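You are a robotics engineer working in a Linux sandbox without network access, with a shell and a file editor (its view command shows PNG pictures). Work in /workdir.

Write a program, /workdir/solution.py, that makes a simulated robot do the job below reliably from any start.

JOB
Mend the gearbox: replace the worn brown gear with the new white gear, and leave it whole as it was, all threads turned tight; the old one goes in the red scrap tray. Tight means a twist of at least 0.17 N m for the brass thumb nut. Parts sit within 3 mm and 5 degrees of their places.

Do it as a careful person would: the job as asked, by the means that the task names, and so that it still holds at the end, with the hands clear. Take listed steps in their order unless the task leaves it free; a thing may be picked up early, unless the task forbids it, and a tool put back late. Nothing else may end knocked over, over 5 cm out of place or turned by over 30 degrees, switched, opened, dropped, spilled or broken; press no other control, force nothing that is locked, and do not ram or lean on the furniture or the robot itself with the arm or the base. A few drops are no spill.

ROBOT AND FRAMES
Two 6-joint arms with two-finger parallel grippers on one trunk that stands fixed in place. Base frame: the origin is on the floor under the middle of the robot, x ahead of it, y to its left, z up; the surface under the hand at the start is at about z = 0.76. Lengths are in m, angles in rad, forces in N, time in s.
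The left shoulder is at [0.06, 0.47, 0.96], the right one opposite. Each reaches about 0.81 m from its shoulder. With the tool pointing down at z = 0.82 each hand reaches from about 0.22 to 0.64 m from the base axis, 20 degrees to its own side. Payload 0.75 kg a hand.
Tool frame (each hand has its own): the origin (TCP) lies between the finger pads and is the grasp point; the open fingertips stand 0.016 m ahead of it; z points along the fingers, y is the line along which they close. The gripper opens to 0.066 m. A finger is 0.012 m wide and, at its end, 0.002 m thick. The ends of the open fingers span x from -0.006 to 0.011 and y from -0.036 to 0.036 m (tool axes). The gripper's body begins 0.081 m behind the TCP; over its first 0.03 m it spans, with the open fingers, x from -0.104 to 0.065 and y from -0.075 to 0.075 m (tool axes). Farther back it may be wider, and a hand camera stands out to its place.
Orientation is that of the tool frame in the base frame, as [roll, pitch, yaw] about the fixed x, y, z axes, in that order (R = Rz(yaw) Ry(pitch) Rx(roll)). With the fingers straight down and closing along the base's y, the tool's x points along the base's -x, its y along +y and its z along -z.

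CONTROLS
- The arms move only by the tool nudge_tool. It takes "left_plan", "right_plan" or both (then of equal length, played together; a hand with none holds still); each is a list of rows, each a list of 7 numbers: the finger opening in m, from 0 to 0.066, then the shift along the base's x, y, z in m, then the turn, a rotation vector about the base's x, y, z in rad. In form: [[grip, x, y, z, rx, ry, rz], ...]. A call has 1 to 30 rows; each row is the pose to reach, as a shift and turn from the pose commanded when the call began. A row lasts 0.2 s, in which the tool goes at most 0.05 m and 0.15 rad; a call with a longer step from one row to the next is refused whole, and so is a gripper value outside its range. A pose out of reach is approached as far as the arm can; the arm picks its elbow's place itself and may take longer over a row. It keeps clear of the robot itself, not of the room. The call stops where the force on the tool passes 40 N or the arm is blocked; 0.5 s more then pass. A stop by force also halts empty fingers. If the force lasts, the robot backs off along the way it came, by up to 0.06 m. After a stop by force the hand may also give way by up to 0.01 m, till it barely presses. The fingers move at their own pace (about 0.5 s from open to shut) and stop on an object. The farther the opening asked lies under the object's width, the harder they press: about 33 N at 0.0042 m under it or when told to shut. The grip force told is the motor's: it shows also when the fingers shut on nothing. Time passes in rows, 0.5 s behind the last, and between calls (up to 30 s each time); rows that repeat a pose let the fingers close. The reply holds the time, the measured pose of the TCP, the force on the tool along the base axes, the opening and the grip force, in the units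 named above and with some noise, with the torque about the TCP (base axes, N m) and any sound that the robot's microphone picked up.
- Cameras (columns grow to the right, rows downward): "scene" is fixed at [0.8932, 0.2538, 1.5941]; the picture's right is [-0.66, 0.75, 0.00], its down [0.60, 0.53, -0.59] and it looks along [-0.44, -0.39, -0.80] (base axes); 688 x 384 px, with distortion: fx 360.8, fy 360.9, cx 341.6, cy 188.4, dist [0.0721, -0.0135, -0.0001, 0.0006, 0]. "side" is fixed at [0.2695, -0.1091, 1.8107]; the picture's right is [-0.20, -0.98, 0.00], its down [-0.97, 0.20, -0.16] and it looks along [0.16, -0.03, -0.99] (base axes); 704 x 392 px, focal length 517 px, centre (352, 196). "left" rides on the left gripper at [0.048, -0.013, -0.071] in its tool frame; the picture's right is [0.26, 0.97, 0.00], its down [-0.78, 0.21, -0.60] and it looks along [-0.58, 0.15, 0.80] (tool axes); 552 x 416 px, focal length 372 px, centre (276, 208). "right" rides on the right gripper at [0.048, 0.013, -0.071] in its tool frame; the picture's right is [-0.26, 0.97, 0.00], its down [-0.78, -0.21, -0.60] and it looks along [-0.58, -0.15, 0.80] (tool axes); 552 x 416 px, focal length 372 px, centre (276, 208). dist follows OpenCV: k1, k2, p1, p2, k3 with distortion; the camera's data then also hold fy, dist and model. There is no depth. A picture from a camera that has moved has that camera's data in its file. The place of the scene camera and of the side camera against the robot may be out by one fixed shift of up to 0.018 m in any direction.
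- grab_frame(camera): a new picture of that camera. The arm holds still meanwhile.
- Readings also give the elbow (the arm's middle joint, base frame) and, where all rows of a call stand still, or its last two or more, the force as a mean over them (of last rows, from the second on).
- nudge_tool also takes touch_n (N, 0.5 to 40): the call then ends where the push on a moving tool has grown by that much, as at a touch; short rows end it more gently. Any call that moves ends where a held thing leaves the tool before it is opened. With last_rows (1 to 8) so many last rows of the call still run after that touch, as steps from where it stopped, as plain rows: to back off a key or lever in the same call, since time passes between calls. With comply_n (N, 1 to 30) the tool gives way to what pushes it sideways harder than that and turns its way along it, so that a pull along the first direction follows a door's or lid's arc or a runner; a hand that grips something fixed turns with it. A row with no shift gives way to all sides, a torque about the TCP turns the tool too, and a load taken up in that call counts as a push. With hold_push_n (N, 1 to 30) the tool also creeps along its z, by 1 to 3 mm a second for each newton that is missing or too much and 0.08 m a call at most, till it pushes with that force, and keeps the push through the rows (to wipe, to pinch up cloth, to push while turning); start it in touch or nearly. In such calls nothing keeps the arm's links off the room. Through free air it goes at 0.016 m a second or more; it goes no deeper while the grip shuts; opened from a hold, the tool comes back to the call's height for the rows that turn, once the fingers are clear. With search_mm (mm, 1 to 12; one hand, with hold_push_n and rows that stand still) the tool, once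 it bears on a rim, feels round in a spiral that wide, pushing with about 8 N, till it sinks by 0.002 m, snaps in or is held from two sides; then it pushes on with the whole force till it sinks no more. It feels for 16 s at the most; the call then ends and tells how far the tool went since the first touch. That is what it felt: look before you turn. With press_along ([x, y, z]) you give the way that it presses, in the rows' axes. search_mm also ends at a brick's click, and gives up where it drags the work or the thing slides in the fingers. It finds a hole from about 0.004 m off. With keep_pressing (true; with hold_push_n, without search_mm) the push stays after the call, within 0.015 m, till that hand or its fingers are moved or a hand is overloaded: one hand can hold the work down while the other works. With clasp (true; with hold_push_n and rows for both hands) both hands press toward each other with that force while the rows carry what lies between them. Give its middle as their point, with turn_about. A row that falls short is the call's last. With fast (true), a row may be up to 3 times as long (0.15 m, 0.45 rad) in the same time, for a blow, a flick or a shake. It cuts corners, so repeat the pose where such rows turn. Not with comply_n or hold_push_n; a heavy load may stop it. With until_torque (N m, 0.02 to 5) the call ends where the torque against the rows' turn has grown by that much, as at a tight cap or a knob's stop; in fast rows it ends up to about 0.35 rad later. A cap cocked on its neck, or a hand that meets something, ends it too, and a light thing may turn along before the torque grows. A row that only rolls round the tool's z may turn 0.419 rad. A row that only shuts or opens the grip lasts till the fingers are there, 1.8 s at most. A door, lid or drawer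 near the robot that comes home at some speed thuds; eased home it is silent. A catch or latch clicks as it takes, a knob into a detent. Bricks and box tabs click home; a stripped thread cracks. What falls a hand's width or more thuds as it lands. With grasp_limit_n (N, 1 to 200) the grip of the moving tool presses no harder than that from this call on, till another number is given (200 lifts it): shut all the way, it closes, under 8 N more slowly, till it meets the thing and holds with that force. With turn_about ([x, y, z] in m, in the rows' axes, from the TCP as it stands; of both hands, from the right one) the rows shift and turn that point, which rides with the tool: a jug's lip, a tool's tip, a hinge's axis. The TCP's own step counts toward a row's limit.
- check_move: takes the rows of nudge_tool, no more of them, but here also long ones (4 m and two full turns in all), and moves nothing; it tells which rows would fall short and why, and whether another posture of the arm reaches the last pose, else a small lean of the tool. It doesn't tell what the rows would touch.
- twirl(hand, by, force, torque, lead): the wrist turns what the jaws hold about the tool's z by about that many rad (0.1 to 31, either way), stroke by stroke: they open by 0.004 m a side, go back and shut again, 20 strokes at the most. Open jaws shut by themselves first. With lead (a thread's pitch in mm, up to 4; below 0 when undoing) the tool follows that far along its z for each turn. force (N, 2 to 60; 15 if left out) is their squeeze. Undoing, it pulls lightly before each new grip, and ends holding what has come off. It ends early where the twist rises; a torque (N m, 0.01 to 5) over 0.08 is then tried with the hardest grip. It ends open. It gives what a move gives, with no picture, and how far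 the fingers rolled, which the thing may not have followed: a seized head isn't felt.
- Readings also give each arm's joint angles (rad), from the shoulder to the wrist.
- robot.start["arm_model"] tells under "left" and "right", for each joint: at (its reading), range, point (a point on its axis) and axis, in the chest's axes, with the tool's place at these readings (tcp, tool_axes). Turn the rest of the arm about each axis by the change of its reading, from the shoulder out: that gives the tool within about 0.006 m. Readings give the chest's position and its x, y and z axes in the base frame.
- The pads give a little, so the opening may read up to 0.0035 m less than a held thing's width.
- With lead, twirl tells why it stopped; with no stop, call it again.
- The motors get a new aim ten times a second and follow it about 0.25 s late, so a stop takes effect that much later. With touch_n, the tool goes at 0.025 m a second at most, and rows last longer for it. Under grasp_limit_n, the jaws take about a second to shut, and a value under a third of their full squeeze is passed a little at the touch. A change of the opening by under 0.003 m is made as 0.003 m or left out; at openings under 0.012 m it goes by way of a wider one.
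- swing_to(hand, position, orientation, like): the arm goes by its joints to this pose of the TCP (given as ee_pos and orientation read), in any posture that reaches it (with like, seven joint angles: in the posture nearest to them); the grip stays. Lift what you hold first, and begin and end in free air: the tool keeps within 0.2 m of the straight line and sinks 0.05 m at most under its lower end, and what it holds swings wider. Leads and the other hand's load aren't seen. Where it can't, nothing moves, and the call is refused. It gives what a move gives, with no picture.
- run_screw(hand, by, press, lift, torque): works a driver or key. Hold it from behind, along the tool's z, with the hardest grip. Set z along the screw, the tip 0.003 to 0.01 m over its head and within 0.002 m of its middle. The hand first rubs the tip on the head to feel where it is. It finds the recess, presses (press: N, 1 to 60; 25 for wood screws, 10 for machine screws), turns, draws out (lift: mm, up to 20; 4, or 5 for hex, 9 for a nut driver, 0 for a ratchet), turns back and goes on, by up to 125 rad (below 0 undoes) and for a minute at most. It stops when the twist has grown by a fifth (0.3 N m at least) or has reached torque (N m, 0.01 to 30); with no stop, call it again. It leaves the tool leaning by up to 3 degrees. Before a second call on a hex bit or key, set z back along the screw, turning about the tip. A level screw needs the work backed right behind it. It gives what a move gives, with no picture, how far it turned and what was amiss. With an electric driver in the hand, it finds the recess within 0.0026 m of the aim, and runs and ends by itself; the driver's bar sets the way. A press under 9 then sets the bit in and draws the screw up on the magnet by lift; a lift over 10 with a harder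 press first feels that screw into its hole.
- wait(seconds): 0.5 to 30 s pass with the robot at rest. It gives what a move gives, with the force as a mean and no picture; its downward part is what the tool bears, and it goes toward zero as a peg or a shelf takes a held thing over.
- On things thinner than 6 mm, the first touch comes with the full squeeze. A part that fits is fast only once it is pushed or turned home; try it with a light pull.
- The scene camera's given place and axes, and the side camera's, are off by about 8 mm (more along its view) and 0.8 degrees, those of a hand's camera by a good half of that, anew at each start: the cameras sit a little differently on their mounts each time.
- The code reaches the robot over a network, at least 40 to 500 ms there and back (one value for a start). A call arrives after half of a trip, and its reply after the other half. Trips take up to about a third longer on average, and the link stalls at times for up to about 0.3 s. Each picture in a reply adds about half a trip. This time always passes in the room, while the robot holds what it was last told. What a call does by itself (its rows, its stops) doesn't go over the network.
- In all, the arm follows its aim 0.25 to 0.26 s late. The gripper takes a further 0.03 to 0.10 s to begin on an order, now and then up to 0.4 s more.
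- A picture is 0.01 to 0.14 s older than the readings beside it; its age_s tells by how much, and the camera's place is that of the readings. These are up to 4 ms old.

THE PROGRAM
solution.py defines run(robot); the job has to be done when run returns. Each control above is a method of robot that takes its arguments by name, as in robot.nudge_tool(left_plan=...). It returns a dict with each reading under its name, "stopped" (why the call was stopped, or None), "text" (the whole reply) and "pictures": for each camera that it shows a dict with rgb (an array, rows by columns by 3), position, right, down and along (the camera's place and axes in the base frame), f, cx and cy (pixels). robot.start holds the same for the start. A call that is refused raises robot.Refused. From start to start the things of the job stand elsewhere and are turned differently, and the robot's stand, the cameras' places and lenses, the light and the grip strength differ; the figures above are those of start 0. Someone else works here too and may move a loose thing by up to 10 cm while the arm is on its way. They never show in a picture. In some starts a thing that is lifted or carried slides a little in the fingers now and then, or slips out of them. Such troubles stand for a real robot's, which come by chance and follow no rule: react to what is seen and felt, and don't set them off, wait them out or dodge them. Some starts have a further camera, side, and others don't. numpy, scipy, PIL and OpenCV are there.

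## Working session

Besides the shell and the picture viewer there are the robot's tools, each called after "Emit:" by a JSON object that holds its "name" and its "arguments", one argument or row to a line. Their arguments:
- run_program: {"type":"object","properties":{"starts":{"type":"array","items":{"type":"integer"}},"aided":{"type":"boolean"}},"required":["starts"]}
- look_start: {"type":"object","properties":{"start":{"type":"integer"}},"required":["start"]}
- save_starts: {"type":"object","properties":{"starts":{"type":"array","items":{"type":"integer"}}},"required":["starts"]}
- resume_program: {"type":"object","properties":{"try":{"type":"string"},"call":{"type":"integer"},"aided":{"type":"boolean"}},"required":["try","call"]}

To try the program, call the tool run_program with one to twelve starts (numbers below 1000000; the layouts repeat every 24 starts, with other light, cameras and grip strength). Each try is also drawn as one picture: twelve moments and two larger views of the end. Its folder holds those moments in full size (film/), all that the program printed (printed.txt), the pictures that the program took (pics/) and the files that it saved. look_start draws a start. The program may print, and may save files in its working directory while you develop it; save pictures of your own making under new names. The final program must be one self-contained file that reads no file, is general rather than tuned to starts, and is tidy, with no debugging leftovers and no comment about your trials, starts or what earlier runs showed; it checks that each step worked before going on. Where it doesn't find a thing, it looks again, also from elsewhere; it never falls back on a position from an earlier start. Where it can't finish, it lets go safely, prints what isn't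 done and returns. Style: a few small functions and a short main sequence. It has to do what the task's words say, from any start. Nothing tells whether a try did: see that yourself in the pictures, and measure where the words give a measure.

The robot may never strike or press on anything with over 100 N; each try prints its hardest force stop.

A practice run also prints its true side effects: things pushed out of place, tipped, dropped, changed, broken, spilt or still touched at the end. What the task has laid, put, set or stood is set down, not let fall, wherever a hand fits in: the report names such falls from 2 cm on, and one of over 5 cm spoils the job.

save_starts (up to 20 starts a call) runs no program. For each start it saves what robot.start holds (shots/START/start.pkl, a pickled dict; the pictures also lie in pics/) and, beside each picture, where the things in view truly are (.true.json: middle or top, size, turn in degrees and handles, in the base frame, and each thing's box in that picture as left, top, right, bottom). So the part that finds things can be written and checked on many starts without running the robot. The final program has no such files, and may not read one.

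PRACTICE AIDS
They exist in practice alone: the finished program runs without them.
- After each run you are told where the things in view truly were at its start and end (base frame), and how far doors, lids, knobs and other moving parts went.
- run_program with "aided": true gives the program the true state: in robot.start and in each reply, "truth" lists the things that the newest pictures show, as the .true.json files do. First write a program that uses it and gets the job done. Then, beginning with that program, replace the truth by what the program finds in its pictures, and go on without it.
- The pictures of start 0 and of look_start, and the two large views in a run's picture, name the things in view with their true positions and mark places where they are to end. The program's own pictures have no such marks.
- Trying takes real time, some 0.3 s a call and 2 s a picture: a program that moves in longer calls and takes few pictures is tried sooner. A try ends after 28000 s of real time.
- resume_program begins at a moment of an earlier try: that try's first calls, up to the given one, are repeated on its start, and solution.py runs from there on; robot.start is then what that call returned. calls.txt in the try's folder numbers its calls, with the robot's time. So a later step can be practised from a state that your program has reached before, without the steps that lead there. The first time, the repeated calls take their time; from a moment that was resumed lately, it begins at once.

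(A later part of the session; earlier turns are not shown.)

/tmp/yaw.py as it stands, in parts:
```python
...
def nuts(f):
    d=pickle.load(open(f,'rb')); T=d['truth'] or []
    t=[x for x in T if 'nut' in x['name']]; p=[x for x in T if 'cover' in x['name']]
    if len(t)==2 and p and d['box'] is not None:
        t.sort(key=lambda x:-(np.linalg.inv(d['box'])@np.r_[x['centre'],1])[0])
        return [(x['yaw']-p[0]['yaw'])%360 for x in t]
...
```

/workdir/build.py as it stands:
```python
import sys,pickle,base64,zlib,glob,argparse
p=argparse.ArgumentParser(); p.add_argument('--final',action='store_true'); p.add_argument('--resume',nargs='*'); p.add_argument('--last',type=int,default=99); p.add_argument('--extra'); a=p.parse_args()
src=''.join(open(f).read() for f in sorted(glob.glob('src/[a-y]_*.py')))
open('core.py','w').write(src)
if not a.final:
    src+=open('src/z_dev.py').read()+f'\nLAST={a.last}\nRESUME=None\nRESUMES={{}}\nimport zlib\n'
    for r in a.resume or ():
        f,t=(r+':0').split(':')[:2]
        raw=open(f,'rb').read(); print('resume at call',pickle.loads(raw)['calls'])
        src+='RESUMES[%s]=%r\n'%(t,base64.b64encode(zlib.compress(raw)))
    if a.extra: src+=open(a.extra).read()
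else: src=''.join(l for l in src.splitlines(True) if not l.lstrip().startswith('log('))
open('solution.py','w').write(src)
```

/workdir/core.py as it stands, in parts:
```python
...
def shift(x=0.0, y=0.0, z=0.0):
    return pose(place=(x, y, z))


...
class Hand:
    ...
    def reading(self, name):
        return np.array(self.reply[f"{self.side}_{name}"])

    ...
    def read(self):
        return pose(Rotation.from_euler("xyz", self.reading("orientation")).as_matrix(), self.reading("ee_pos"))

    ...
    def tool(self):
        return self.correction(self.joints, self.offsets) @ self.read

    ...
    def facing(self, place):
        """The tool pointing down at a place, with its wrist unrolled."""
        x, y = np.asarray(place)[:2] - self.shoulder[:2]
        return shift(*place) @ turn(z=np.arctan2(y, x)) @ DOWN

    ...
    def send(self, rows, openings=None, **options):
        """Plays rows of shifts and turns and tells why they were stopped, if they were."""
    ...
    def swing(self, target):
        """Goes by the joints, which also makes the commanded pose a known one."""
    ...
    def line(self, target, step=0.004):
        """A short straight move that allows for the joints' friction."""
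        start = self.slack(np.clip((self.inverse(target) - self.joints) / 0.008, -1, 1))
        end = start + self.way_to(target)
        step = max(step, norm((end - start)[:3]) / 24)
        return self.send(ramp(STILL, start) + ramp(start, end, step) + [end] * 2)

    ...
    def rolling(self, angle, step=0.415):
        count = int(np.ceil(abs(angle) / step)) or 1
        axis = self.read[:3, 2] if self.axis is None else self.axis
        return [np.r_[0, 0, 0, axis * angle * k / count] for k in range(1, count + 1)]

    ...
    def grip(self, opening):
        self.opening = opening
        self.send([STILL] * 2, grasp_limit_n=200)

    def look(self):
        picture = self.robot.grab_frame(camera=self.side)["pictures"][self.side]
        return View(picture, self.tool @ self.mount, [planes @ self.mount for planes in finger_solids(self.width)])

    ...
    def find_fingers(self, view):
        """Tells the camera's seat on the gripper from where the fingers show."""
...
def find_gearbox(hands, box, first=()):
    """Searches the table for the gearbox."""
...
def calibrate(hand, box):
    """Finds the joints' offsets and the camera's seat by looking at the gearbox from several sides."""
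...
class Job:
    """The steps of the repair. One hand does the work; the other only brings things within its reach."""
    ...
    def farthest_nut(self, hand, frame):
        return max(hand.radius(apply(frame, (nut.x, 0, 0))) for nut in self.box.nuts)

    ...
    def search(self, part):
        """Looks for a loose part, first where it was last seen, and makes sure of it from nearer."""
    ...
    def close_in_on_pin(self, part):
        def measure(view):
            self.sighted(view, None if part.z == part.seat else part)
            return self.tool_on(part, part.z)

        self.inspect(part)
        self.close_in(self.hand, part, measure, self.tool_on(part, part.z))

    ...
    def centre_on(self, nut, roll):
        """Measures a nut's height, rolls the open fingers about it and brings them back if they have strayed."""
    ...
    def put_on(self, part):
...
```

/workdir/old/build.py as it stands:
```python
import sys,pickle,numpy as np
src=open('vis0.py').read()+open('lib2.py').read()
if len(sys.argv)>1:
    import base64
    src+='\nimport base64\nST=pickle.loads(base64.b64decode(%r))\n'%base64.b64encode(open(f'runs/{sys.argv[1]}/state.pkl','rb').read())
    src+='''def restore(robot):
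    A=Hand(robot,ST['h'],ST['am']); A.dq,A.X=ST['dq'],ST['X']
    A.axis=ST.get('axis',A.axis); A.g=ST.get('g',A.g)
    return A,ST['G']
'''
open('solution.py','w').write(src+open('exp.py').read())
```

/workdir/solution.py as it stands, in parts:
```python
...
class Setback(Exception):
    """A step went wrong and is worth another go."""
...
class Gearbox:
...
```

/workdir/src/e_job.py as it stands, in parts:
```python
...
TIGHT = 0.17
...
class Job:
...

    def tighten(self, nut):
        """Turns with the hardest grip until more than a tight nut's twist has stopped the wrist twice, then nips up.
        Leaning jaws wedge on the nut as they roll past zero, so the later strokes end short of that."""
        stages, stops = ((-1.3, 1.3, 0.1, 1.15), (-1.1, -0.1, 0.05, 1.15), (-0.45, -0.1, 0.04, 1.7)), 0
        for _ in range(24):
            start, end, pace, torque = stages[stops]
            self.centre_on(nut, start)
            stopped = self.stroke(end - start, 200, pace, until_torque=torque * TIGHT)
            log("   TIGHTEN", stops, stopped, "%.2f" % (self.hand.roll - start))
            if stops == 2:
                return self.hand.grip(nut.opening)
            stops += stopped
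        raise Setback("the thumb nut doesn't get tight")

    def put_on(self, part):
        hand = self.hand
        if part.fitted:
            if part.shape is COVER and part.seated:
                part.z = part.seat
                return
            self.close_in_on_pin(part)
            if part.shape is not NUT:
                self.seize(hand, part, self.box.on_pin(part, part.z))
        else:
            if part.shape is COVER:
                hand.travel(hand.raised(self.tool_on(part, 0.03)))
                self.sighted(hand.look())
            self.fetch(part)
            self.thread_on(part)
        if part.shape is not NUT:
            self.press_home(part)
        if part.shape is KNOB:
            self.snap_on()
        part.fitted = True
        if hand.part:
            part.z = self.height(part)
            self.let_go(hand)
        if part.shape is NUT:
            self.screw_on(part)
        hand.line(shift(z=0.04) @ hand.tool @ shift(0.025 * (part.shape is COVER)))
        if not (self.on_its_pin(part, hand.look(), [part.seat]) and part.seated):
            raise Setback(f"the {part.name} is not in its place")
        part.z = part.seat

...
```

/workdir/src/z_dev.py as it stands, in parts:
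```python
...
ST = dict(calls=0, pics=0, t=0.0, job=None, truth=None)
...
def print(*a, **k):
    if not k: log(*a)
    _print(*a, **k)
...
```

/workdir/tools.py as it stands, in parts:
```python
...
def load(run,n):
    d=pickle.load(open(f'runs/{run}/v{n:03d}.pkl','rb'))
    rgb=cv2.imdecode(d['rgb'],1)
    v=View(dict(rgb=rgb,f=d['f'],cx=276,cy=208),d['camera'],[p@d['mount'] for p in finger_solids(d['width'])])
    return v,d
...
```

```bash
cd /workdir; python - <<'E'
import pickle
d=pickle.load(open('shots/234/start.pkl','rb'))
m=d['arm_model']
open('/tmp/probe.py','w').write('''
MODEL=%r
_J=Job.__init__
def _init(s, robot):
    robot.start=dict(robot.start, arm_model=MODEL); _J(s, robot)
Job.__init__=_init
def yaw_now(job):
    job.hand.look()
    t = [t for t in ST['truth'] if 'nut' in t['name']]
    t.sort(key=lambda t: norm(np.array(t['centre'][:2]) - job.hand.tool[:2, 3]))
    return t[0]['yaw'] if t else None
def tq(h): return 'T %%.3f roll %%.3f' %% (-h.reading('torque') @ h.read[:3, 2], h.roll)
def probe(job, nut):
    h = job.hand
    job.close_in_on_pin(nut); job.centre_on(nut, -0.7)
    print('X nut', nut.x, 'yaw', yaw_now(job))
    for k in range(3):
        h.send(h.rolling(0.04) * 4); print('X  open', tq(h))
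    h.grip(0); print('X  shut', tq(h), yaw_now(job))
    for k in range(11):
        h.send(h.rolling(0.035) * 4); print('X  step', tq(h), yaw_now(job))
        if abs(h.reading('torque') @ h.read[:3, 2]) > 0.42: break
    h.grip(nut.opening); h.line(shift(z=0.04) @ h.tool)
def prep(job):
    for hand in job.hands:
        hand.swing(hand.facing((0.3, 0.52 * hand.sign, 1.03))); hand.mount = hand.find_fingers(hand.look())[0]
    find_gearbox(job.hands, job.box); job.hands.sort(key=lambda hand: job.farthest_nut(hand, job.box.pose)); calibrate(job.hand, job.box)
def steps(job):
    return [(lambda: prep(job),)] + [(lambda nut=nut: probe(job, nut),) for nut in job.box.nuts[::-1]]
''' % ({s:{k:(v.tolist() if hasattr(v,'tolist') else v) for k,v in m[s].items()} if isinstance(m[s],dict) else m[s] for s in m},))
E
python build.py --extra /tmp/probe.py && python -c "
import os; os.chdir('/tmp'); import sys; sys.path.insert(0,'/workdir'); import solution; print(list(solution.MODEL))"; python - <<'E'
import json; print(json.load(open('/workdir/shots/234/pics/000_scene.true.json'))[:1] if isinstance(json.load(open('/workdir/shots/234/pics/000_scene.true.json')),list) else str(json.load(open('/workdir/shots/234/pics/000_scene.true.json')))[:400])
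E
```

```text
['left', 'right']
{'time_s': 0.0, 'things': [{'name': 'motor on its service plate', 'centre': [0.532, -0.154, 0.818], 'size': [0.28, 0.12, 0.116], 'yaw': -88.0, 'tilt': 0, 'foot_top_z': [0.76, 0.876], 'box': [355, 197, 499, 322]}, {'name': 'new white gear', 'centre': [0.408, 0.127, 0.779], 'size': [0.035, 0.035, 0.021], 'yaw': 137.0, 'tilt': 0, 'foot_top_z': [0.769, 0.79], 'box': [290, 174, 309, 190]}, {'name': 'ge
```

Emit:
{"name": "resume_program", "arguments": {
  "try": "041_start234",
  "call": 803,
  "aided": true
}}

```text
start 234: the program ran to its end; ended at 1737 s after 163 calls; force stops 0; side effects: none; picture: runs/043_start234/film.png
truly, at the start (base frame, m): motor on its service plate middle [0.532, -0.154, 0.818], turned -88.0 degrees; new white gear middle [0.408, 0.127, 0.779], turned 137.0 degrees; gearbox cover middle [0.515, -0.089, 0.831], turned -88.0 degrees; brass thumb nut middle [0.513, -0.043, 0.855], turned -88.0 degrees; brass thumb nut middle [0.517, -0.135, 0.855], turned -88.0 degrees; pull knob middle [0.515, -0.097, 0.877], turned -88.0 degrees; red scrap tray top [0.371, -0.191, 0.764], turned -83.0 degrees; service board middle [0.473, 0.222, 0.768], turned -98.0 degrees; red scrap tray middle [0.371, -0.191, 0.774], turned -83.0 degrees; leaflet middle [0.745, 0.078, 0.893], turned -85.0 degrees
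truly, at the end (base frame, m): motor on its service plate middle [0.525, -0.153, 0.818], turned -84.0 degrees; new white gear middle [0.504, -0.098, 0.818], turned 119.0 degrees; gearbox cover middle [0.504, -0.089, 0.831], turned -84.0 degrees; brass thumb nut middle [0.499, -0.044, 0.855], turned -57.0 degrees; brass thumb nut middle [0.508, -0.136, 0.855], turned 140.0 degrees; pull knob middle [0.504, -0.098, 0.877], turned -70.0 degrees; worn brown gear middle [0.372, -0.19, 0.774], turned -146.0 degrees; red scrap tray top [0.371, -0.191, 0.764], turned -83.0 degrees; test block lid middle [0.623, 0.45, 0.79], turned to -0.0 degrees (shut 0.0, open 100.0); new white capacitor middle [0.581, 0.687, 0.769], turned -70.0 degrees; quick-connect test block middle [0.63, 0.45, 0.781], turned -90.0 degrees; service board middle [0.473, 0.222, 0.768], turned -98.0 degrees; red scrap tray middle [0.371, -0.191, 0.774], turned -83.0 degrees
truly, parts that move: test block lid turns from 0 (shut) to 100 (open) degrees: -0 at the start, -0 to -0 on the way, -0 at the end; upper loop-side guard clip turns from 0 (shut) to 80 (open) degrees: 80 at the start, 80 to 80 on the way, 80 at the end; fan head turns from 0 (shut) to 35 (open) degrees: 0.1 at the start, 0.1 to 0.1 on the way, 0.1 at the end; lower loop-side guard clip turns from 0 (shut) to 80 (open) degrees: 80 at the start, 80 to 80 on the way, 80 at the end
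X nut -0.046 yaw -53.0
X  open T 0.068 roll -0.669
X  open T 0.102 roll -0.632
X  open T 0.076 roll -0.592
X  shut T 0.082 roll -0.592 -53.0
X  step T 0.285 roll -0.568 -54.0
X  step T 0.301 roll -0.526 -55.0
X  step T 0.318 roll -0.501 -55.0
X  step T 0.272 roll -0.463 -56.0
X  step T 0.277 roll -0.424 -56.0
X  step T 0.300 roll -0.388 -57.0
X  step T 0.261 roll -0.358 -57.0
X  step T 0.239 roll -0.316 -57.0
X  step T -0.009 roll -0.280 -57.0
X  step T 0.136 roll -0.248 -57.0
X  step T 0.139 roll -0.213 -57.0
Setback: the fingers don't get around the thumb nut
Setback: the fingers don't get around the thumb nut
Setback: the fingers don't get around the thumb nut
Setback: the fingers don't get around the thumb nut
Setback: the fingers don't get around the thumb nut
Setback: the fingers don't get around the thumb nut
Setback: the fingers don't get around the thumb nut
Setback: the fingers don't get around the thumb nut
FAILED in step 2 Unfinished("the fingers don't get around the thumb nut")
```

```bash
cd /workdir; cp old/final_041.py solution.py; for f in $(grep -l "X start yaw" runs/*/log.txt); do echo $f; grep " X " $f | cut -c1-175; done | head -120
```

```text
runs/024_start4/log.txt
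[66 p29 t121] X start yaw -87.0
[73 p31 t129] X  step Tread -0.123 Ttool -0.111 roll 0.494 l G [45.2  0.5 26.1] z[-0.2  0.1] F[10.5 -8.1  4. ] w23.2 -84.0
[75 p32 t131] X  step Tread -0.113 Ttool -0.110 roll 0.429 l G [45.2  0.4 26.2] z[-0.1  0.1] F[-1.1  1.  -0.3] w23.2 -80.0
[77 p33 t132] X  step Tread -0.141 Ttool -0.140 roll 0.368 l G [45.2  0.3 26.1] z[-0.2  0.1] F[-7.9  8.1 -1. ] w23.2 -77.0
[79 p34 t134] X  step Tread -0.132 Ttool -0.121 roll 0.312 l G [45.3  0.4 26. ] z[-0.2 -0. ] F[ 5.4 -5.9  3.2] w23.2 -74.0
[81 p35 t136] X  step Tread -0.151 Ttool -0.141 roll 0.253 l G [45.3  0.3 26.1] z[-0.2 -0. ] F[ 3.5 -2.4  1.3] w23.2 -70.0
[83 p36 t138] X  step Tread -0.121 Ttool -0.111 roll 0.192 l G [45.4  0.2 26.1] z[-0.2  0. ] F[ 2.6 -2.3  1.6] w23.2 -67.0
[85 p37 t140] X  step Tread -0.123 Ttool -0.111 roll 0.129 l G [45.4  0.2 26.1] z[-0.2 -0. ] F[ 6.1 -6.4  2.3] w23.2 -63.0
[87 p38 t142] X  step Tread -0.100 Ttool -0.091 roll 0.068 l G [45.5  0.1 26.1] z[-0.2 -0.1] F[ 3.  -1.6  2.3] w23.2 -60.0
[95 p40 t153] X loosened yaw 4.0
[102 p42 t163] X loosened yaw 67.0
[109 p44 t179] X until .2 rolled 1.09 Tread 0.137 Ttool 0.131 roll 0.548 l G [44.4 -0.1 26.8] z[-0.2 -0. ] F[-4.2  4.1  0.1] w23.2 3.0 None
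[117 p46 t194] X until .2 rolled 1.09 Tread 0.128 Ttool 0.139 roll 0.536 l G [43.7 -0.2 27.5] z[-0.3 -0.1] F[ 9.4 -8.5  0.4] w23.2 -61.0 None
[127 p48 t216] X until .2 rolled 0.91 Tread -0.248 Ttool -0.250 roll 0.356 l G [44.8 -0.4 24.4] z[0.1 0.1] F[-1.2  2.3  0.2] w23.2 -102.0 stopped in row 19 (left hand): the to
[143 p53 t241] X until .2 rolled 0.33 Tread -0.122 Ttool -0.130 roll -0.218 l G [45.6 -0.7 25.5] z[-0.   0.1] F[-2.4  3.6  1.1] w23.2 -103.0 stopped in row 8 (left hand): the 
[159 p58 t264] X until .2 rolled 0.04 Tread -0.357 Ttool -0.360 roll -0.512 l G [46.4 -0.4 25.6] z[0.1 0. ] F[-2.8  3.   0. ] w23.9 -103.0 stopped in row 3 (left hand): the to
[179 p63 t297] X until .2 rolled 0.43 Tread -0.175 Ttool -0.180 roll -0.126 l G [46.4  0.1 27.4] z[-0.1  0. ] F[-3.7  3.   0.1] w23.2 -106.0 stopped in row 10 (left hand): the
[193 p67 t318] X loosened yaw -56.0
[200 p69 t328] X loosened yaw 6.0
[209 p71 t339] X  step Tread 0.161 Ttool 0.161 roll -0.400 l G [46.5  0.3 25.7] z[0.3 0.3] F[-4.4  3.6  0.5] w23.2 -3.0
[211 p72 t341] X  step Tread 0.141 Ttool 0.142 roll -0.241 l G [46.5  0.3 25.7] z[0.3 0.3] F[-3.   2.  -0.4] w23.2 -12.0
[213 p73 t343] X  step Tread 0.131 Ttool 0.132 roll -0.080 l G [46.5  0.3 25.7] z[0.2 0.3] F[-3.6  3.3 -0.6] w23.2 -21.0
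[215 p74 t345] X  step Tread 0.114 Ttool 0.111 roll 0.078 l G [46.5  0.3 25.7] z[0.2 0.3] F[-11.1   9.5  -0.6] w23.2 -30.0
[217 p75 t347] X  step Tread 0.112 Ttool 0.111 roll 0.239 l G [46.5  0.3 25.7] z[0.1 0.3] F[-10.    8.3   0.8] w23.2 -40.0
[219 p76 t348] X  step Tread 0.150 Ttool 0.151 roll 0.394 l G [46.5  0.3 25.7] z[0.2 0.3] F[-9.   8.7  0.5] w23.2 -48.0
[221 p77 t350] X  step Tread 0.096 Ttool 0.100 roll 0.560 l G [46.5  0.3 25.6] z[0.1 0.3] F[-7.8  6.2  0.7] w23.2 -58.0
[223 p78 t352] X  step Tread 0.121 Ttool 0.130 roll 0.719 l G [46.5  0.3 25.6] z[0.1 0.2] F[ 0.4 -0.8 -0.5] w23.2 -67.0
[225 p79 t354] X  step Tread 0.138 Ttool 0.149 roll 0.801 l G [46.5  0.3 25.5] z[0.1 0.3] F[ 5.1 -6.1  1.4] w23.2 -72.0
[227 p80 t356] X  step Tread 0.174 Ttool 0.171 roll 0.881 l G [46.5  0.3 25.6] z[0.1 0.2] F[-6.4  4.8 -0.5] w23.2 -76.0
[229 p81 t358] X  step Tread 0.129 Ttool 0.140 roll 0.963 l G [46.3  0.6 25.3] z[0.2 0.2] F[ 7.7 -7.4  1.8] w23.2 -81.0
[231 p82 t360] X  step Tread 0.173 Ttool 0.171 roll 1.037 l G [46.3  0.5 25.3] z[0.1 0.3] F[-5.6  5.1  0. ] w23.2 -85.0
[233 p83 t362] X  step Tread 0.167 Ttool 0.179 roll 1.119 l G [46.3  0.5 25.3] z[0.1 0.3] F[ 8.3 -7.4  1.5] w23.2 -90.0
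[235 p84 t363] X  step Tread 0.224 Ttool 0.221 roll 1.194 l G [46.3  0.5 25.3] z[0.2 0.3] F[-6.6  6.2 -0.5] w23.2 -94.0
[237 p85 t365] X  step Tread 0.283 Ttool 0.289 roll 1.276 l G [46.3  0.6 25.3] z[0.2 0.3] F[ 7.  -7.5  1.5] w23.2 -99.0
[239 p86 t367] X  step Tread 0.386 Ttool 0.389 roll 1.349 l G [46.2  0.5 25.4] z[0.  0.3] F[-5.3  4.   0.8] w23.2 -102.0
[247 p88 t380] X loosened yaw -55.0
[254 p90 t390] X loosened yaw 7.0
[262 p92 t437] X twirl Tread 0.046 Ttool 0.040 roll 2.757 l G [50.8 10.9 27.2] z[2.4 2.3] F[-9.9  9.1  0.3] w16.7 -99.0 {'stopped': 'the grip shut on nothing', 'fingers rolled
[275 p96 t501] X twirl Tread -0.324 Ttool -0.314 roll 1.867 l G [52.8 10.7 21.7] z[2.  2.5] F[ 13.9 -12.5  -1.8] w63.4 -97.0 {'stopped': 'the twist at the wrist rose to the to
runs/024_start6/log.txt
[65 p29 t101] X start yaw -81.0
[72 p31 t107] X  step Tread -0.169 Ttool -0.174 roll 0.503 r G [46.   0.5 25.4] z[-1.1  1.6] F[-3.5 -3.  -0.9] w23.8 -78.0
[74 p32 t108] X  step Tread -0.210 Ttool -0.216 roll 0.438 r G [46.   0.5 25.4] z[-1.1  1.6] F[-3.2 -3.   0.2] w23.8 -75.0
[76 p33 t110] X  step Tread -0.168 Ttool -0.174 roll 0.381 r G [46.   0.4 25.4] z[-1.1  1.6] F[ 8.2  7.  -0.6] w23.8 -72.0
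[78 p34 t111] X  step Tread -0.198 Ttool -0.206 roll 0.316 r G [46.   0.4 25.4] z[-1.1  1.6] F[ 9.   8.2 -0.4] w23.8 -68.0
[80 p35 t112] X  step Tread -0.138 Ttool -0.148 roll 0.255 r G [46.   0.4 25.5] z[-1.2  1.5] F[ 8.   7.7 -0.3] w23.8 -64.0
[82 p36 t113] X  step Tread -0.158 Ttool -0.168 roll 0.198 r G [46.   0.4 25.6] z[-1.2  1.6] F[ 7.7  7.4 -0.4] w23.8 -61.0
[84 p37 t114] X  step Tread -0.151 Ttool -0.148 roll 0.135 r G [46.   0.4 25.6] z[-1.2  1.6] F[ 3.2  2.9 -0.2] w23.8 -58.0
[86 p38 t116] X  step Tread -0.188 Ttool -0.197 roll 0.075 r G [46.   0.4 25.6] z[-1.2  1.6] F[7.8 8.7 0.3] w23.8 -54.0
[94 p40 t126] X loosened yaw 7.0
[101 p42 t134] X loosened yaw 68.0
[108 p44 t145] X until .2 rolled 1.09 Tread 0.178 Ttool 0.181 roll 0.554 r G [46.3 -1.4 27.7] z[-1.1  1.6] F[-10.   -8.   -2.1] w23.6 5.0 None
[118 p46 t160] X until .2 rolled 1.09 Tread 0.137 Ttool 0.145 roll 0.536 r G [46.  -2.3 22.3] z[-0.8  1.2] F[ -8.7 -10.2   0.4] w23.2 -61.0 None
[126 p48 t175] X until .2 rolled 0.61 Tread -0.321 Ttool -0.319 roll 0.051 r G [47.  -1.7 22.1] z[-1.   1.2] F[-6.  -4.4 -0.2] w23.2 -92.0 stopped in row 13 (right hand): the 
[143 p53 t196] X until .2 rolled 0.09 Tread -0.302 Ttool -0.300 roll -0.453 r G [47.1 -0.3 24.2] z[-0.7  1.5] F[-6.9 -5.9 -0.8] w23.2 -94.0 stopped in row 3 (right hand): the 
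[159 p58 t215] X until .2 rolled 0.10 Tread -0.271 Ttool -0.271 roll -0.450 r G [46.1  0.1 22.5] z[-1.   1.4] F[-7.1 -4.5  0. ] w23.2 -94.0 stopped in row 3 (right hand): the 
[175 p63 t235] X until .2 rolled 0.09 Tread -0.349 Ttool -0.351 roll -0.443 r G [46.1  0.1 24.8] z[-0.9  1.5] F[-8.1 -6.  -0.1] w23.2 -94.0 stopped in row 3 (right hand): the 
[191 p68 t256] X loosened yaw -32.0
[198 p70 t264] X loosened yaw 32.0
[205 p72 t270] X  step Tread 0.150 Ttool 0.150 roll -0.389 r G [48.7 -1.5 23.7] z[-0.6  1.1] F[ 9.   8.  -0.5] w23.2 22.0
[207 p73 t271] X  step Tread 0.132 Ttool 0.130 roll -0.228 r G [48.6 -2.1 23.7] z[-0.7  1.1] F[ 6.6  4.9 -0.3] w23.2 13.0
[209 p74 t273] X  step Tread 0.180 Ttool 0.181 roll -0.066 r G [48.3 -2.6 23.7] z[-0.6  1.1] F[4.4 3.3 0.1] w23.2 4.0
[211 p75 t274] X  step Tread 0.128 Ttool 0.133 roll 0.086 r G [47.5 -3.  23.9] z[-0.8  1. ] F[3.3 2.8 0. ] w23.2 -5.0
[213 p76 t275] X  step Tread 0.151 Ttool 0.153 roll 0.250 r G [46.9 -3.2 23.9] z[-0.5  1.1] F[1.1 0.4 0. ] w23.2 -14.0
[215 p77 t276] X  step Tread 0.206 Ttool 0.217 roll 0.407 r G [46.5 -3.2 23.8] z[-0.8  1. ] F[ 1.   0.  -0.4] w23.2 -23.0
[217 p78 t278] X  step Tread 0.147 Ttool 0.154 roll 0.569 r G [46.  -3.2 23.8] z[-0.8  1.2] F[7.2 6.  0.5] w23.2 -33.0
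[219 p79 t279] X  step Tread 0.182 Ttool 0.180 roll 0.735 r G [45.4 -3.6 24.2] z[-0.9  1.1] F[-7.1 -5.3 -1.8] w23.2 -42.0
[221 p80 t280] X  step Tread 0.166 Ttool 0.176 roll 0.807 r G [45.1 -3.4 24.3] z[-0.9  1.1] F[-12.  -11.8  -3.4] w23.2 -46.0
[223 p81 t281] X  step Tread 0.207 Ttool 0.218 roll 0.887 r G [44.8 -3.5 24.2] z[-0.9  1.2] F[-2.4 -1.8 -0.8] w23.2 -51.0
[225 p82 t282] X  step Tread 0.200 Ttool 0.207 roll 0.967 r G [44.5 -3.2 24.1] z[-0.9  1.3] F[-1.2 -0.2 -1.1] w23.2 -55.0
[227 p83 t284] X  step Tread 0.190 Ttool 0.196 roll 1.046 r G [44.3 -3.1 24.1] z[-1.1  1.3] F[-3.7 -2.2 -0.2] w23.2 -60.0
[229 p84 t285] X  step Tread 0.169 Ttool 0.178 roll 1.126 r G [44.  -2.9 24.1] z[-1.   1.4] F[-3.4 -1.8 -1.7] w23.2 -64.0
[231 p85 t286] X  step Tread 0.190 Ttool 0.196 roll 1.205 r G [43.8 -3.  24.1] z[-1.1  1.4] F[-2.5 -2.3 -1.7] w23.2 -69.0
[233 p86 t288] X  step Tread 0.261 Ttool 0.265 roll 1.288 r G [43.6 -2.9 24. ] z[-1.1  1.4] F[-1.6 -0.4 -0.8] w23.2 -74.0
[235 p87 t289] X  step Tread 0.202 Ttool 0.205 roll 1.365 r G [43.4 -2.7 24. ] z[-1.1  1.5] F[7.2 8.2 0.3] w23.2 -78.0
[245 p89 t301] X loosened yaw -16.0
[256 p91 t314] X loosened yaw 47.0
[262 p93 t353] X twirl Tread 0.088 Ttool 0.094 roll 3.079 r G [45.9  0.4 26.8] z[-1.6  0.6] F[-5.3 -3.3 -0.3] w23.6 -88.0 {'stopped': 'the arm has no room for the strokes', 'f
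[277 p98 t391] X twirl Tread 0.219 Ttool 0.227 roll 1.086 r G [48.7 -0.9 17.6] z[-1.   1.6] F[-0.8 -2.4 -1.6] w29.2 -92.0 {'stopped': 'the grip shut on nothing', 'fingers roll
runs/024_start7/log.txt
[75 p33 t127] X start yaw -93.0
[82 p35 t133] X  step Tread -0.141 Ttool -0.140 roll 0.501 l G [46.1 -0.2 22. ] z[-0.1 -0. ] F[-0.8  1.5  0.3] w23.5 -89.0
[84 p36 t135] X  step Tread -0.144 Ttool -0.130 roll 0.436 l G [46.  -0.4 22. ] z[-0.1 -0. ] F[-8.6  8.3  0.2] w23.5 -85.0
[86 p37 t136] X  step Tread -0.176 Ttool -0.170 roll 0.382 l G [46.1 -0.3 22. ] z[-0.2  0.1] F[ 2.4 -0.6  1.4] w23.2 -82.0
[88 p38 t138] X  step Tread -0.166 Ttool -0.180 roll 0.317 l G [46.1 -0.3 22. ] z[-0.2 -0. ] F[ 3.6 -2.4  0.6] w23.2 -78.0
[90 p39 t139] X  step Tread -0.107 Ttool -0.090 roll 0.256 l G [46.1 -0.4 22. ] z[-0.1 -0.1] F[-4.2  3.9  0.1] w23.2 -75.0
[92 p40 t141] X  step Tread -0.120 Ttool -0.110 roll 0.200 l G [46.1 -0.4 22. ] z[-0.1 -0. ] F[ 2.6 -1.5 -0.4] w23.2 -72.0
[94 p41 t142] X  step Tread -0.118 Ttool -0.100 roll 0.136 l G [46.1 -0.5 22.1] z[-0.2 -0. ] F[-9.4  8.1 -0.1] w23.2 -68.0
[96 p42 t144] X  step Tread -0.141 Ttool -0.160 roll 0.080 l G [46.2 -0.3 22. ] z[-0.1 -0. ] F[15.5 -9.6  1.5] w23.2 -65.0
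[106 p44 t156] X loosened yaw 0.0
[113 p46 t165] X loosened yaw 64.0
[122 p48 t182] X until .2 rolled 1.09 Tread 0.117 Ttool 0.142 roll 0.537 l G [43.5 -0.5 22.5] z[-0.5 -0.4] F[-14.4  11.2  -0.6] w23.2 -1.0 None
[132 p50 t200] X until .2 rolled 1.10 Tread 0.157 Ttool 0.152 roll 0.541 l G [46.8  0.2 22.2] z[0.5 0.1] F[ 2.3 -2.5  0.5] w23.8 -64.0 None
[140 p52 t216] X until .2 rolled 0.93 Tread -0.358 Ttool -0.350 roll 0.377 l G [48.4  1.7 23.3] z[0.5 0.4] F[-0.9  1.3 -0.3] w23.2 -105.0 stopped in row 20 (left hand): the to
[156 p57 t236] X until .2 rolled 0.05 Tread -0.251 Ttool -0.240 roll -0.499 l G [46.2 -0.2 23.7] z[-0.  -0.1] F[-3.4  3.7 -0.7] w23.5 -109.0 stopped in row 3 (left hand): the 
[170 p61 t254] X until .2 rolled 0.03 Tread -0.270 Ttool -0.290 roll -0.529 l G [46.4 -0.  24.5] z[ 0.  -0.2] F[ 4.9 -3.2  1. ] w23.2 -111.0 stopped in row 3 (left hand): the 
[186 p66 t275] X until .2 rolled 0.04 Tread -0.308 Ttool -0.300 roll -0.498 l G [46.2 -1.6 23.9] z[ 0.1 -0. ] F[0.2 0.7 0.6] w23.2 -111.0 stopped in row 3 (left hand): the tor
[202 p71 t297] X loosened yaw -54.0
[209 p73 t306] X loosened yaw 8.0
[216 p75 t313] X  step Tread 0.134 Ttool 0.159 roll -0.389 l G [46.5  0.4 25.8] z[ 0.2 -0.2] F[-14.1  10.4   0.2] w23.2 0.0
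[218 p76 t314] X  step Tread 0.154 Ttool 0.179 roll -0.229 l G [46.5  0.3 25.8] z[ 0.1 -0.1] F[-14.5  10.1  -0.2] w23.2 -9.0
[220 p77 t316] X  step Tread 0.185 Ttool 0.170 roll -0.068 l G [46.6  0.4 25.8] z[ 0.1 -0.1] F[-2.4  1.2 -0.5] w23.2 -19.0
[222 p78 t317] X  step Tread 0.127 Ttool 0.100 roll 0.090 l G [46.7  0.5 25.7] z[-0.  -0.2] F[ 3.6 -4.1  0.9] w23.2 -28.0
[224 p79 t319] X  step Tread 0.100 Ttool 0.071 roll 0.251 l G [46.7  0.5 25.7] z[ 0.1 -0.1] F[ 4.7 -4.5  1.3] w23.2 -37.0
[226 p80 t320] X  step Tread 0.136 Ttool 0.110 roll 0.415 l G [46.7  0.4 25.6] z[ 0.  -0.2] F[ 3.2 -3.9  0.9] w23.2 -46.0
[228 p81 t322] X  step Tread 0.157 Ttool 0.130 roll 0.574 l G [46.7  0.5 25.7] z[ 0.  -0.1] F[-0.6 -1.8  0.8] w23.2 -56.0
[230 p82 t323] X  step Tread 0.130 Ttool 0.110 roll 0.735 l G [46.7  0.4 25.7] z[ 0.1 -0.1] F[-3.   1.8 -0.8] w23.2 -65.0
[232 p83 t325] X  step Tread 0.123 Ttool 0.081 roll 0.810 l G [46.7  0.4 25.7] z[ 0.1 -0.2] F[ 2.1 -2.9  1.5] w23.2 -69.0
[234 p84 t326] X  step Tread 0.132 Ttool 0.159 roll 0.890 l G [46.6  0.3 25.7] z[-0.  -0.2] F[-12.1   8.5   0.6] w23.2 -74.0
[236 p85 t328] X  step Tread 0.138 Ttool 0.130 roll 0.972 l G [46.8  0.3 25.6] z[ 0.  -0.1] F[ 0.7 -1.4  0.4] w23.2 -79.0
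[238 p86 t329] X  step Tread 0.158 Ttool 0.150 roll 1.054 l G [46.8  0.3 25.6] z[ 0.  -0.2] F[ 0.4 -0.3 -0.4] w23.2 -83.0
[240 p87 t331] X  step Tread 0.160 Ttool 0.140 roll 1.129 l G [46.7  0.4 25.6] z[-0.  -0.2] F[ 3.5 -4.8  2. ] w23.2 -88.0
[242 p88 t332] X  step Tread 0.145 Ttool 0.130 roll 1.206 l G [46.7  0.4 25.6] z[ 0.  -0.2] F[ 4.2 -3.4  1.1] w23.2 -92.0
[244 p89 t334] X  step Tread 0.236 Ttool 0.210 roll 1.293 l G [46.7  0.4 25.6] z[ 0.  -0.1] F[ 6.  -6.6  2.3] w23.2 -97.0
[246 p90 t335] X  step Tread 0.247 Ttool 0.230 roll 1.363 l G [46.8  0.2 25.6] z[ 0.1 -0.2] F[ 4.3 -4.1 -0.1] w23.2 -101.0
[254 p92 t345] X loosened yaw -39.0
[261 p94 t353] X loosened yaw 24.0
[267 p96 t395] X twirl Tread 0.110 Ttool 0.102 roll 3.049 l G [47.   1.6 27. ] z[-0.1  0.7] F[-3.3  2.4 -0.4] w23.5 -106.0 {'stopped': 'the arm has no room for the strokes', '
[283 p101 t431] X twirl Tread -0.016 Ttool -0.010 roll 1.105 l G [48.5 -0.6 28.3] z[0.4 0.3] F[-4.5  2.9 -0.8] w38.1 -107.0 {'stopped': 'the twist at the wrist rose to the tor
```

```bash
cd /workdir; grep -E "X |NUT -?[0-9]|grip " runs/043_start234/log.txt | grep -v match | head -30 | cut -c1-200
```

```text
[31 p14 t1548]     grip r G [-45.1  -1.1  27.5] z[-8.3 11.1] F[-9.5 -9.4  1. ] w45.9 ff 0.1
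[35 p15 t1552]    NUT 0.20 [-2.46 -1.   -3.07] [-0.35  0.42  0.52]
[37 p15 t1554]    NUT 0.20 [-0.38  0.11  0.27] [-0.09  0.14 -0.14]
[38 p16 t1554] X nut -0.046 yaw -53.0
[39 p16 t1556] X  open T 0.068 roll -0.669
[40 p16 t1558] X  open T 0.102 roll -0.632
[41 p16 t1559] X  open T 0.076 roll -0.592
[42 p16 t1560]     grip r G [-43.3  -2.   26.1] z[-8.3 10.7] F[-1.3 -1.   0.3] w24.4 ff 33.1
[43 p17 t1560] X  shut T 0.082 roll -0.592 -53.0
[45 p18 t1562] X  step T 0.285 roll -0.568 -54.0
[47 p19 t1564] X  step T 0.301 roll -0.526 -55.0
[49 p20 t1565] X  step T 0.318 roll -0.501 -55.0
[51 p21 t1567] X  step T 0.272 roll -0.463 -56.0
[53 p22 t1568] X  step T 0.277 roll -0.424 -56.0
[55 p23 t1570] X  step T 0.300 roll -0.388 -57.0
[57 p24 t1572] X  step T 0.261 roll -0.358 -57.0
[59 p25 t1573] X  step T 0.239 roll -0.316 -57.0
[61 p26 t1575] X  step T -0.009 roll -0.280 -57.0
[63 p27 t1577] X  step T 0.136 roll -0.248 -57.0
[65 p28 t1578] X  step T 0.139 roll -0.213 -57.0
[66 p28 t1580]     grip r G [-43.4  -2.4  26.5] z[-8.3 10.9] F[ 4.6  4.6 -1.4] w45.4 ff 0.0
[77 p31 t1597]     grip r G [50.3  2.5 35.8] z[-0.1  0.8] F[1.4 0.4 1.4] w45.4 ff 0.0
[90 p35 t1618]     grip r G [50.5  3.2 36.7] z[-0.2  0.8] F[-10.2 -10.3  19.7] w45.4 ff 0.1
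[101 p38 t1636]     grip r G [52.   1.7 33.8] z[0.1 0.2] F[ 2.9 -0.2  2.2] w45.6 ff 0.1
[114 p42 t1656]     grip r G [50.5  2.2 36.5] z[-0.   0.7] F[-14.8 -14.4  16.1] w45.4 ff 0.1
[125 p45 t1673]     grip r G [49.9  2.5 36.3] z[-0.4  0.8] F[-6.4 -8.  15.3] w45.1 ff 0.1
[138 p49 t1695]     grip r G [52.5  2.4 35.9] z[0.1 0.5] F[11.1  5.9  3.2] w45.9 ff 0.0
[149 p52 t1712]     grip r G [51.4  2.9 35. ] z[-0.2  0.7] F[ 0.8 -2.6 18. ] w45.4 ff 0.0
[160 p55 t1729]     grip r G [50.8  3.3 36.2] z[-0.4  0.8] F[-9.5 -8.1 15.6] w45.1 ff 0.1
```

```bash
cd /workdir; cat > /tmp/trueturn.py <<'E'
import glob,re,sys,pickle,numpy as np
for r in sorted(sum((glob.glob(f'runs/{p}_*') for p in sys.argv[1:]),[])):
    L=open(r+'/log.txt').read()
    for step in '11','12':
        m=re.search(r'STEP %s put_on(.*?)STEP '%step,L,re.S)
        if not m: continue
        lines=m.group(1).split('\n')
        def yaw(p):
            try: d=pickle.load(open(f'{r}/v{p:03d}.pkl','rb'))
            except Exception: return None
            t=[t for t in d['truth'] or [] if 'nut' in t['name'] and np.hypot(*(np.array(t['centre'][:2])-d['tool'][:2,3]))<0.035]
            return t[0]['yaw'] if t else None
        P=lambda l:int(re.search(r' p(\d+)',l).group(1))
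        first=[l for l in lines if "send {'grasp_limit_n': 15" in l]
        T=[l for l in lines if 'TIGHTEN' in l]
        if not first or not T: continue
        y0=yaw(P(first[0])); out=[]
        if y0 is None: continue
        lean=np.hypot(*map(float,re.search(r'z\[(.*?)\]',first[-1]).group(1).split()))
        for l in T[-3:]:
            y=yaw(P(l)+1); k=re.search(r'TIGHTEN (\d) (\w+) (\S+)',l)
            out.append('%s%s %5s %4s'%(k.group(1),k.group(2)[0],k.group(3),'?' if y is None else '%d'%((y0-y+180)%360-180)))
        ff=re.findall(r'ff (\d\d\.\d)',L)
        print(r[5:],step,'lean %2.0f'%lean,'ff',ff[0] if ff else '',' | '.join(out))
E
python /tmp/trueturn.py 027 028 031 032 033
```

```text
027_start25 11 lean  0 ff 33.1 0T  0.67   21 | 1T  0.24   21 | 2T  0.09   22
027_start25 12 lean  6 ff 33.1 0T  1.14   19 | 1T  0.14   21 | 2T  0.09   24
027_start28 11 lean  0 ff 33.0 0T  0.61   18 | 1T  0.04   22 | 2F  0.30   23
027_start28 12 lean  0 ff 33.0 0T  0.81   23 | 1T  0.04   24 | 2F  0.29   25
027_start30 11 lean 17 ff 33.1 0T  0.68   22 | 1T  0.27   23 | 2T  0.10   24
027_start30 12 lean  2 ff 33.1 0T  1.25   21 | 1T  0.33   22 | 2T  0.19   26
027_start31 11 lean  0 ff 33.3 0T  1.19   22 | 1T  0.25   22 | 2T  0.25   24
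027_start31 12 lean  0 ff 33.3 0T  0.69   21 | 1T  0.19   22 | 2T  0.14   24
027_start32 11 lean  0 ff 31.6 0T  2.04   79 | 1T  0.06   81 | 2F  0.29   82
027_start32 12 lean  0 ff 31.6 0T  1.02   24 | 1T  0.08   24 | 2F  0.29   25
027_start33 11 lean 10 ff 33.2 0T  1.19   21 | 1T  0.20   21 | 2T  0.11   24
027_start33 12 lean  0 ff 33.2 0T  1.01   21 | 1T  0.10   24 | 2T  0.06   26
027_start35 11 lean  8 ff 32.6 0T  1.17   19 | 1T  0.20   20 | 2T  0.08   21
027_start35 12 lean  0 ff 32.6 0T  0.83   21 | 1T  0.33   23 | 2T  0.20   26
028_start24 11 lean  8 ff 33.6 0T  1.17   22 | 1T  0.25   22 | 2T  0.17   26
028_start24 12 lean  0 ff 33.6 0T  1.08   21 | 1T  0.16   21 | 2F  0.28   26
028_start27 11 lean 13 ff 33.2 0T  1.12   20 | 1T  0.19   21 | 2T  0.10   23
028_start27 12 lean  0 ff 33.2 0T  0.64   20 | 1T  0.21   21 | 2T  0.12   25
028_start28 11 lean  0 ff 33.2 0T  0.63   19 | 1T  0.19   20 | 2T  0.12   25
028_start28 12 lean  0 ff 33.2 0T  1.70   80 | 1T  0.09   80 | 2F  0.29   83
028_start34 11 lean  0 ff 33.0 0T  0.76   21 | 1T  0.38   22 | 2T  0.24   24
028_start34 12 lean  0 ff 33.0 0T  0.66   24 | 1T  0.24   24 | 2T  0.16   26
028_start36 11 lean  0 ff 32.7 0T  1.19   19 | 1T  0.25   19 | 2T  0.15   21
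028_start36 12 lean  0 ff 32.7 0T  1.20   23 | 1T  0.30   24 | 2T  0.15   26
028_start38 11 lean  0 ff 32.7 0T  1.01   19 | 1T  0.08   21 | 2F  0.30   23
028_start38 12 lean  0 ff 32.7 0T  1.08   19 | 1T  0.11   19 | 2T  0.12   24
028_start39 11 lean 14 ff 33.2 0T  1.04   17 | 1T  0.10   18 | 2F  0.29   19
028_start39 12 lean  0 ff 33.2 0T  1.01   19 | 1T  0.10   21 | 2F  0.28   24
028_start40 11 lean  6 ff 33.0 0T  1.34   33 | 1T  0.47   38 | 2F  0.28   39
028_start40 12 lean  0 ff 33.0 0T  0.96   23 | 1T  0.04   26 | 2F  0.30   27
028_start41 11 lean  4 ff 33.9 0T  1.44   32 | 1T  0.05   36 | 2F  0.29   37
028_start41 12 lean  0 ff 33.9 0T  1.21   22 | 1T  0.24   22 | 2T  0.11   23
028_start42 11 lean 16 ff 32.9 0T  2.11   17 | 1T  0.15   19 | 2F  0.28   23
028_start42 12 lean  2 ff 32.9 0T  1.29   20 | 1T  0.31   21 | 2T  0.17   24
028_start43 11 lean  0 ff 32.7 0T  0.84   21 | 1T  0.04   23 | 2F  0.28   24
028_start43 12 lean  0 ff 32.7 0T  0.74   22 | 1T  0.30   22 | 2T  0.17   23
031_start45 11 lean 12 ff 33.1 0T  1.19   21 | 1T  0.25   22 | 2T  0.09   24
031_start45 12 lean  0 ff 33.1 0T  0.81   23 | 1T  0.03   23 | 2T  0.17   24
031_start47 11 lean 15 ff 33.3 0T  1.15   19 | 1T  0.18   20 | 2F  0.29   24
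031_start47 12 lean  0 ff 33.3 0T  0.87   24 | 1T  0.02   24 | 2F  0.29   25
031_start48 11 lean  8 ff 32.9 0T  0.80   23 | 1T  0.40   24 | 2T  0.24   25
031_start48 12 lean  0 ff 32.9 0T  2.31   91 | 1T  0.31   92 | 2T  0.16   94
031_start49 11 lean  0 ff 32.7 0T  1.79   22 | 1T  0.00   22 | 2T  0.18   24
031_start49 12 lean  6 ff 32.7 0T  1.30   23 | 1T  0.27   24 | 2T  0.25   25
031_start50 11 lean  2 ff 32.7 0T  1.23   20 | 1T  0.30   20 | 2T  0.18   23
031_start50 12 lean  0 ff 32.7 0T  1.02   23 | 1T  0.10   23 | 2F  0.29   24
031_start51 11 lean 11 ff 33.1 0T  1.12   19 | 1T  0.19   19 | 2T  0.09   22
031_start51 12 lean  0 ff 33.1 0T  0.74   23 | 1T  0.23   24 | 2T  0.19   25
031_start53 11 lean 14 ff 32.4 0T  1.19   17 | 1T  0.29   19 | 2T  0.20   24
031_start53 12 lean  0 ff 32.4 0T  0.65   21 | 1T  0.23   21 | 2T  0.11   23
031_start54 11 lean 22 ff 33.0 0T  1.47  176 | 1T  0.50 -156 | 2F  0.27 -142
031_start54 12 lean  7 ff 33.0 0T  0.98   21 | 1T  0.04   23 | 2F  0.29   24
```

```bash
cd /workdir; python - <<'E'
f='src/e_job.py'; s=open(f).read()
a=s.index('    def tighten(self, nut):'); b=s.index('    def put_on(self, part):')
s=s[:a]+'''    def wrench(self, nut, starts, end, pace, torque):
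        """Strokes with the hardest grip from each of these rolls in turn; tells whether the twist stopped one."""
        for start in starts:
            self.centre_on(nut, start)
            if self.stroke(end - start, 200, pace, until_torque=torque):
                return True
        return False

    def tighten(self, nut):
        """Turns until more than a tight nut's twist has stopped the wrist twice, then nips up, again if the jaws slip.
        Leaning jaws wedge on the nut as they roll past zero, so the later strokes end short of that."""
        for start, end, pace in (-1.3, 1.3, 0.1), (-1.1, -0.1, 0.05):
            if not self.wrench(nut, [start] * 18, end, pace, 1.15 * TIGHT):
                raise Setback("the thumb nut doesn't get tight")
        self.wrench(nut, (-0.45, -0.7, -0.7), -0.1, 0.04, 1.7 * TIGHT)
        self.hand.grip(nut.opening)

'''+s[b:]
open(f,'w').write(s)
E
python build.py --final; awk 'length>120' solution.py; diff old/final_041.py solution.py; cp solution.py old/final_044.py
python - <<'E'
import solution as S
class H:
    def grip(s,o): print('open',o)
class J(S.Job):
    def __init__(s,seq): s.seq=list(seq); s.hands=[H()]
    def centre_on(s,n,r): print('centre',r,end=' ')
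    def stroke(s,a,q,p,**o): r=s.seq.pop(0); print('stroke %.2f'%a,q,p,o,r); return r
J([0,1,0,1,0,0,0]).tighten(S.Gearbox().nuts[0]); J([1,1,1]).tighten(S.Gearbox().nuts[0])
E
```

```text
1541a1542,1549
>     def wrench(self, nut, starts, end, pace, torque):
>         """Strokes with the hardest grip from each of these rolls in turn; tells whether the twist stopped one."""
>         for start in starts:
>             self.centre_on(nut, start)
>             if self.stroke(end - start, 200, pace, until_torque=torque):
>                 return True
>         return False
> 
1543c1551
<         """Turns with the hardest grip until more than a tight nut's twist has stopped the wrist twice, then nips up.
---
>         """Turns until more than a tight nut's twist has stopped the wrist twice, then nips up, again if the jaws slip.
1545,1553c1553,1557
<         stages, stops = ((-1.3, 1.3, 0.1, 1.15), (-1.1, -0.1, 0.05, 1.15), (-0.45, -0.1, 0.04, 1.7)), 0
<         for _ in range(24):
<             start, end, pace, torque = stages[stops]
<             self.centre_on(nut, start)
<             stopped = self.stroke(end - start, 200, pace, until_torque=torque * TIGHT)
<             if stops == 2:
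<                 return self.hand.grip(nut.opening)
<             stops += stopped
<         raise Setback("the thumb nut doesn't get tight")
---
>         for start, end, pace in (-1.3, 1.3, 0.1), (-1.1, -0.1, 0.05):
>             if not self.wrench(nut, [start] * 18, end, pace, 1.15 * TIGHT):
>                 raise Setback("the thumb nut doesn't get tight")
>         self.wrench(nut, (-0.45, -0.7, -0.7), -0.1, 0.04, 1.7 * TIGHT)
>         self.hand.grip(nut.opening)
centre -1.3 stroke 2.60 200 0.1 {'until_torque': 0.1955} 0
centre -1.3 stroke 2.60 200 0.1 {'until_torque': 0.1955} 1
centre -1.1 stroke 1.00 200 0.05 {'until_torque': 0.1955} 0
centre -1.1 stroke 1.00 200 0.05 {'until_torque': 0.1955} 1
centre -0.45 stroke 0.35 200 0.04 {'until_torque': 0.28900000000000003} 0
centre -0.7 stroke 0.60 200 0.04 {'until_torque': 0.28900000000000003} 0
centre -0.7 stroke 0.60 200 0.04 {'until_torque': 0.28900000000000003} 0
open 0.036
centre -1.3 stroke 2.60 200 0.1 {'until_torque': 0.1955} 1
centre -1.1 stroke 1.00 200 0.05 {'until_torque': 0.1955} 1
centre -0.45 stroke 0.35 200 0.04 {'until_torque': 0.28900000000000003} 1
open 0.036
```

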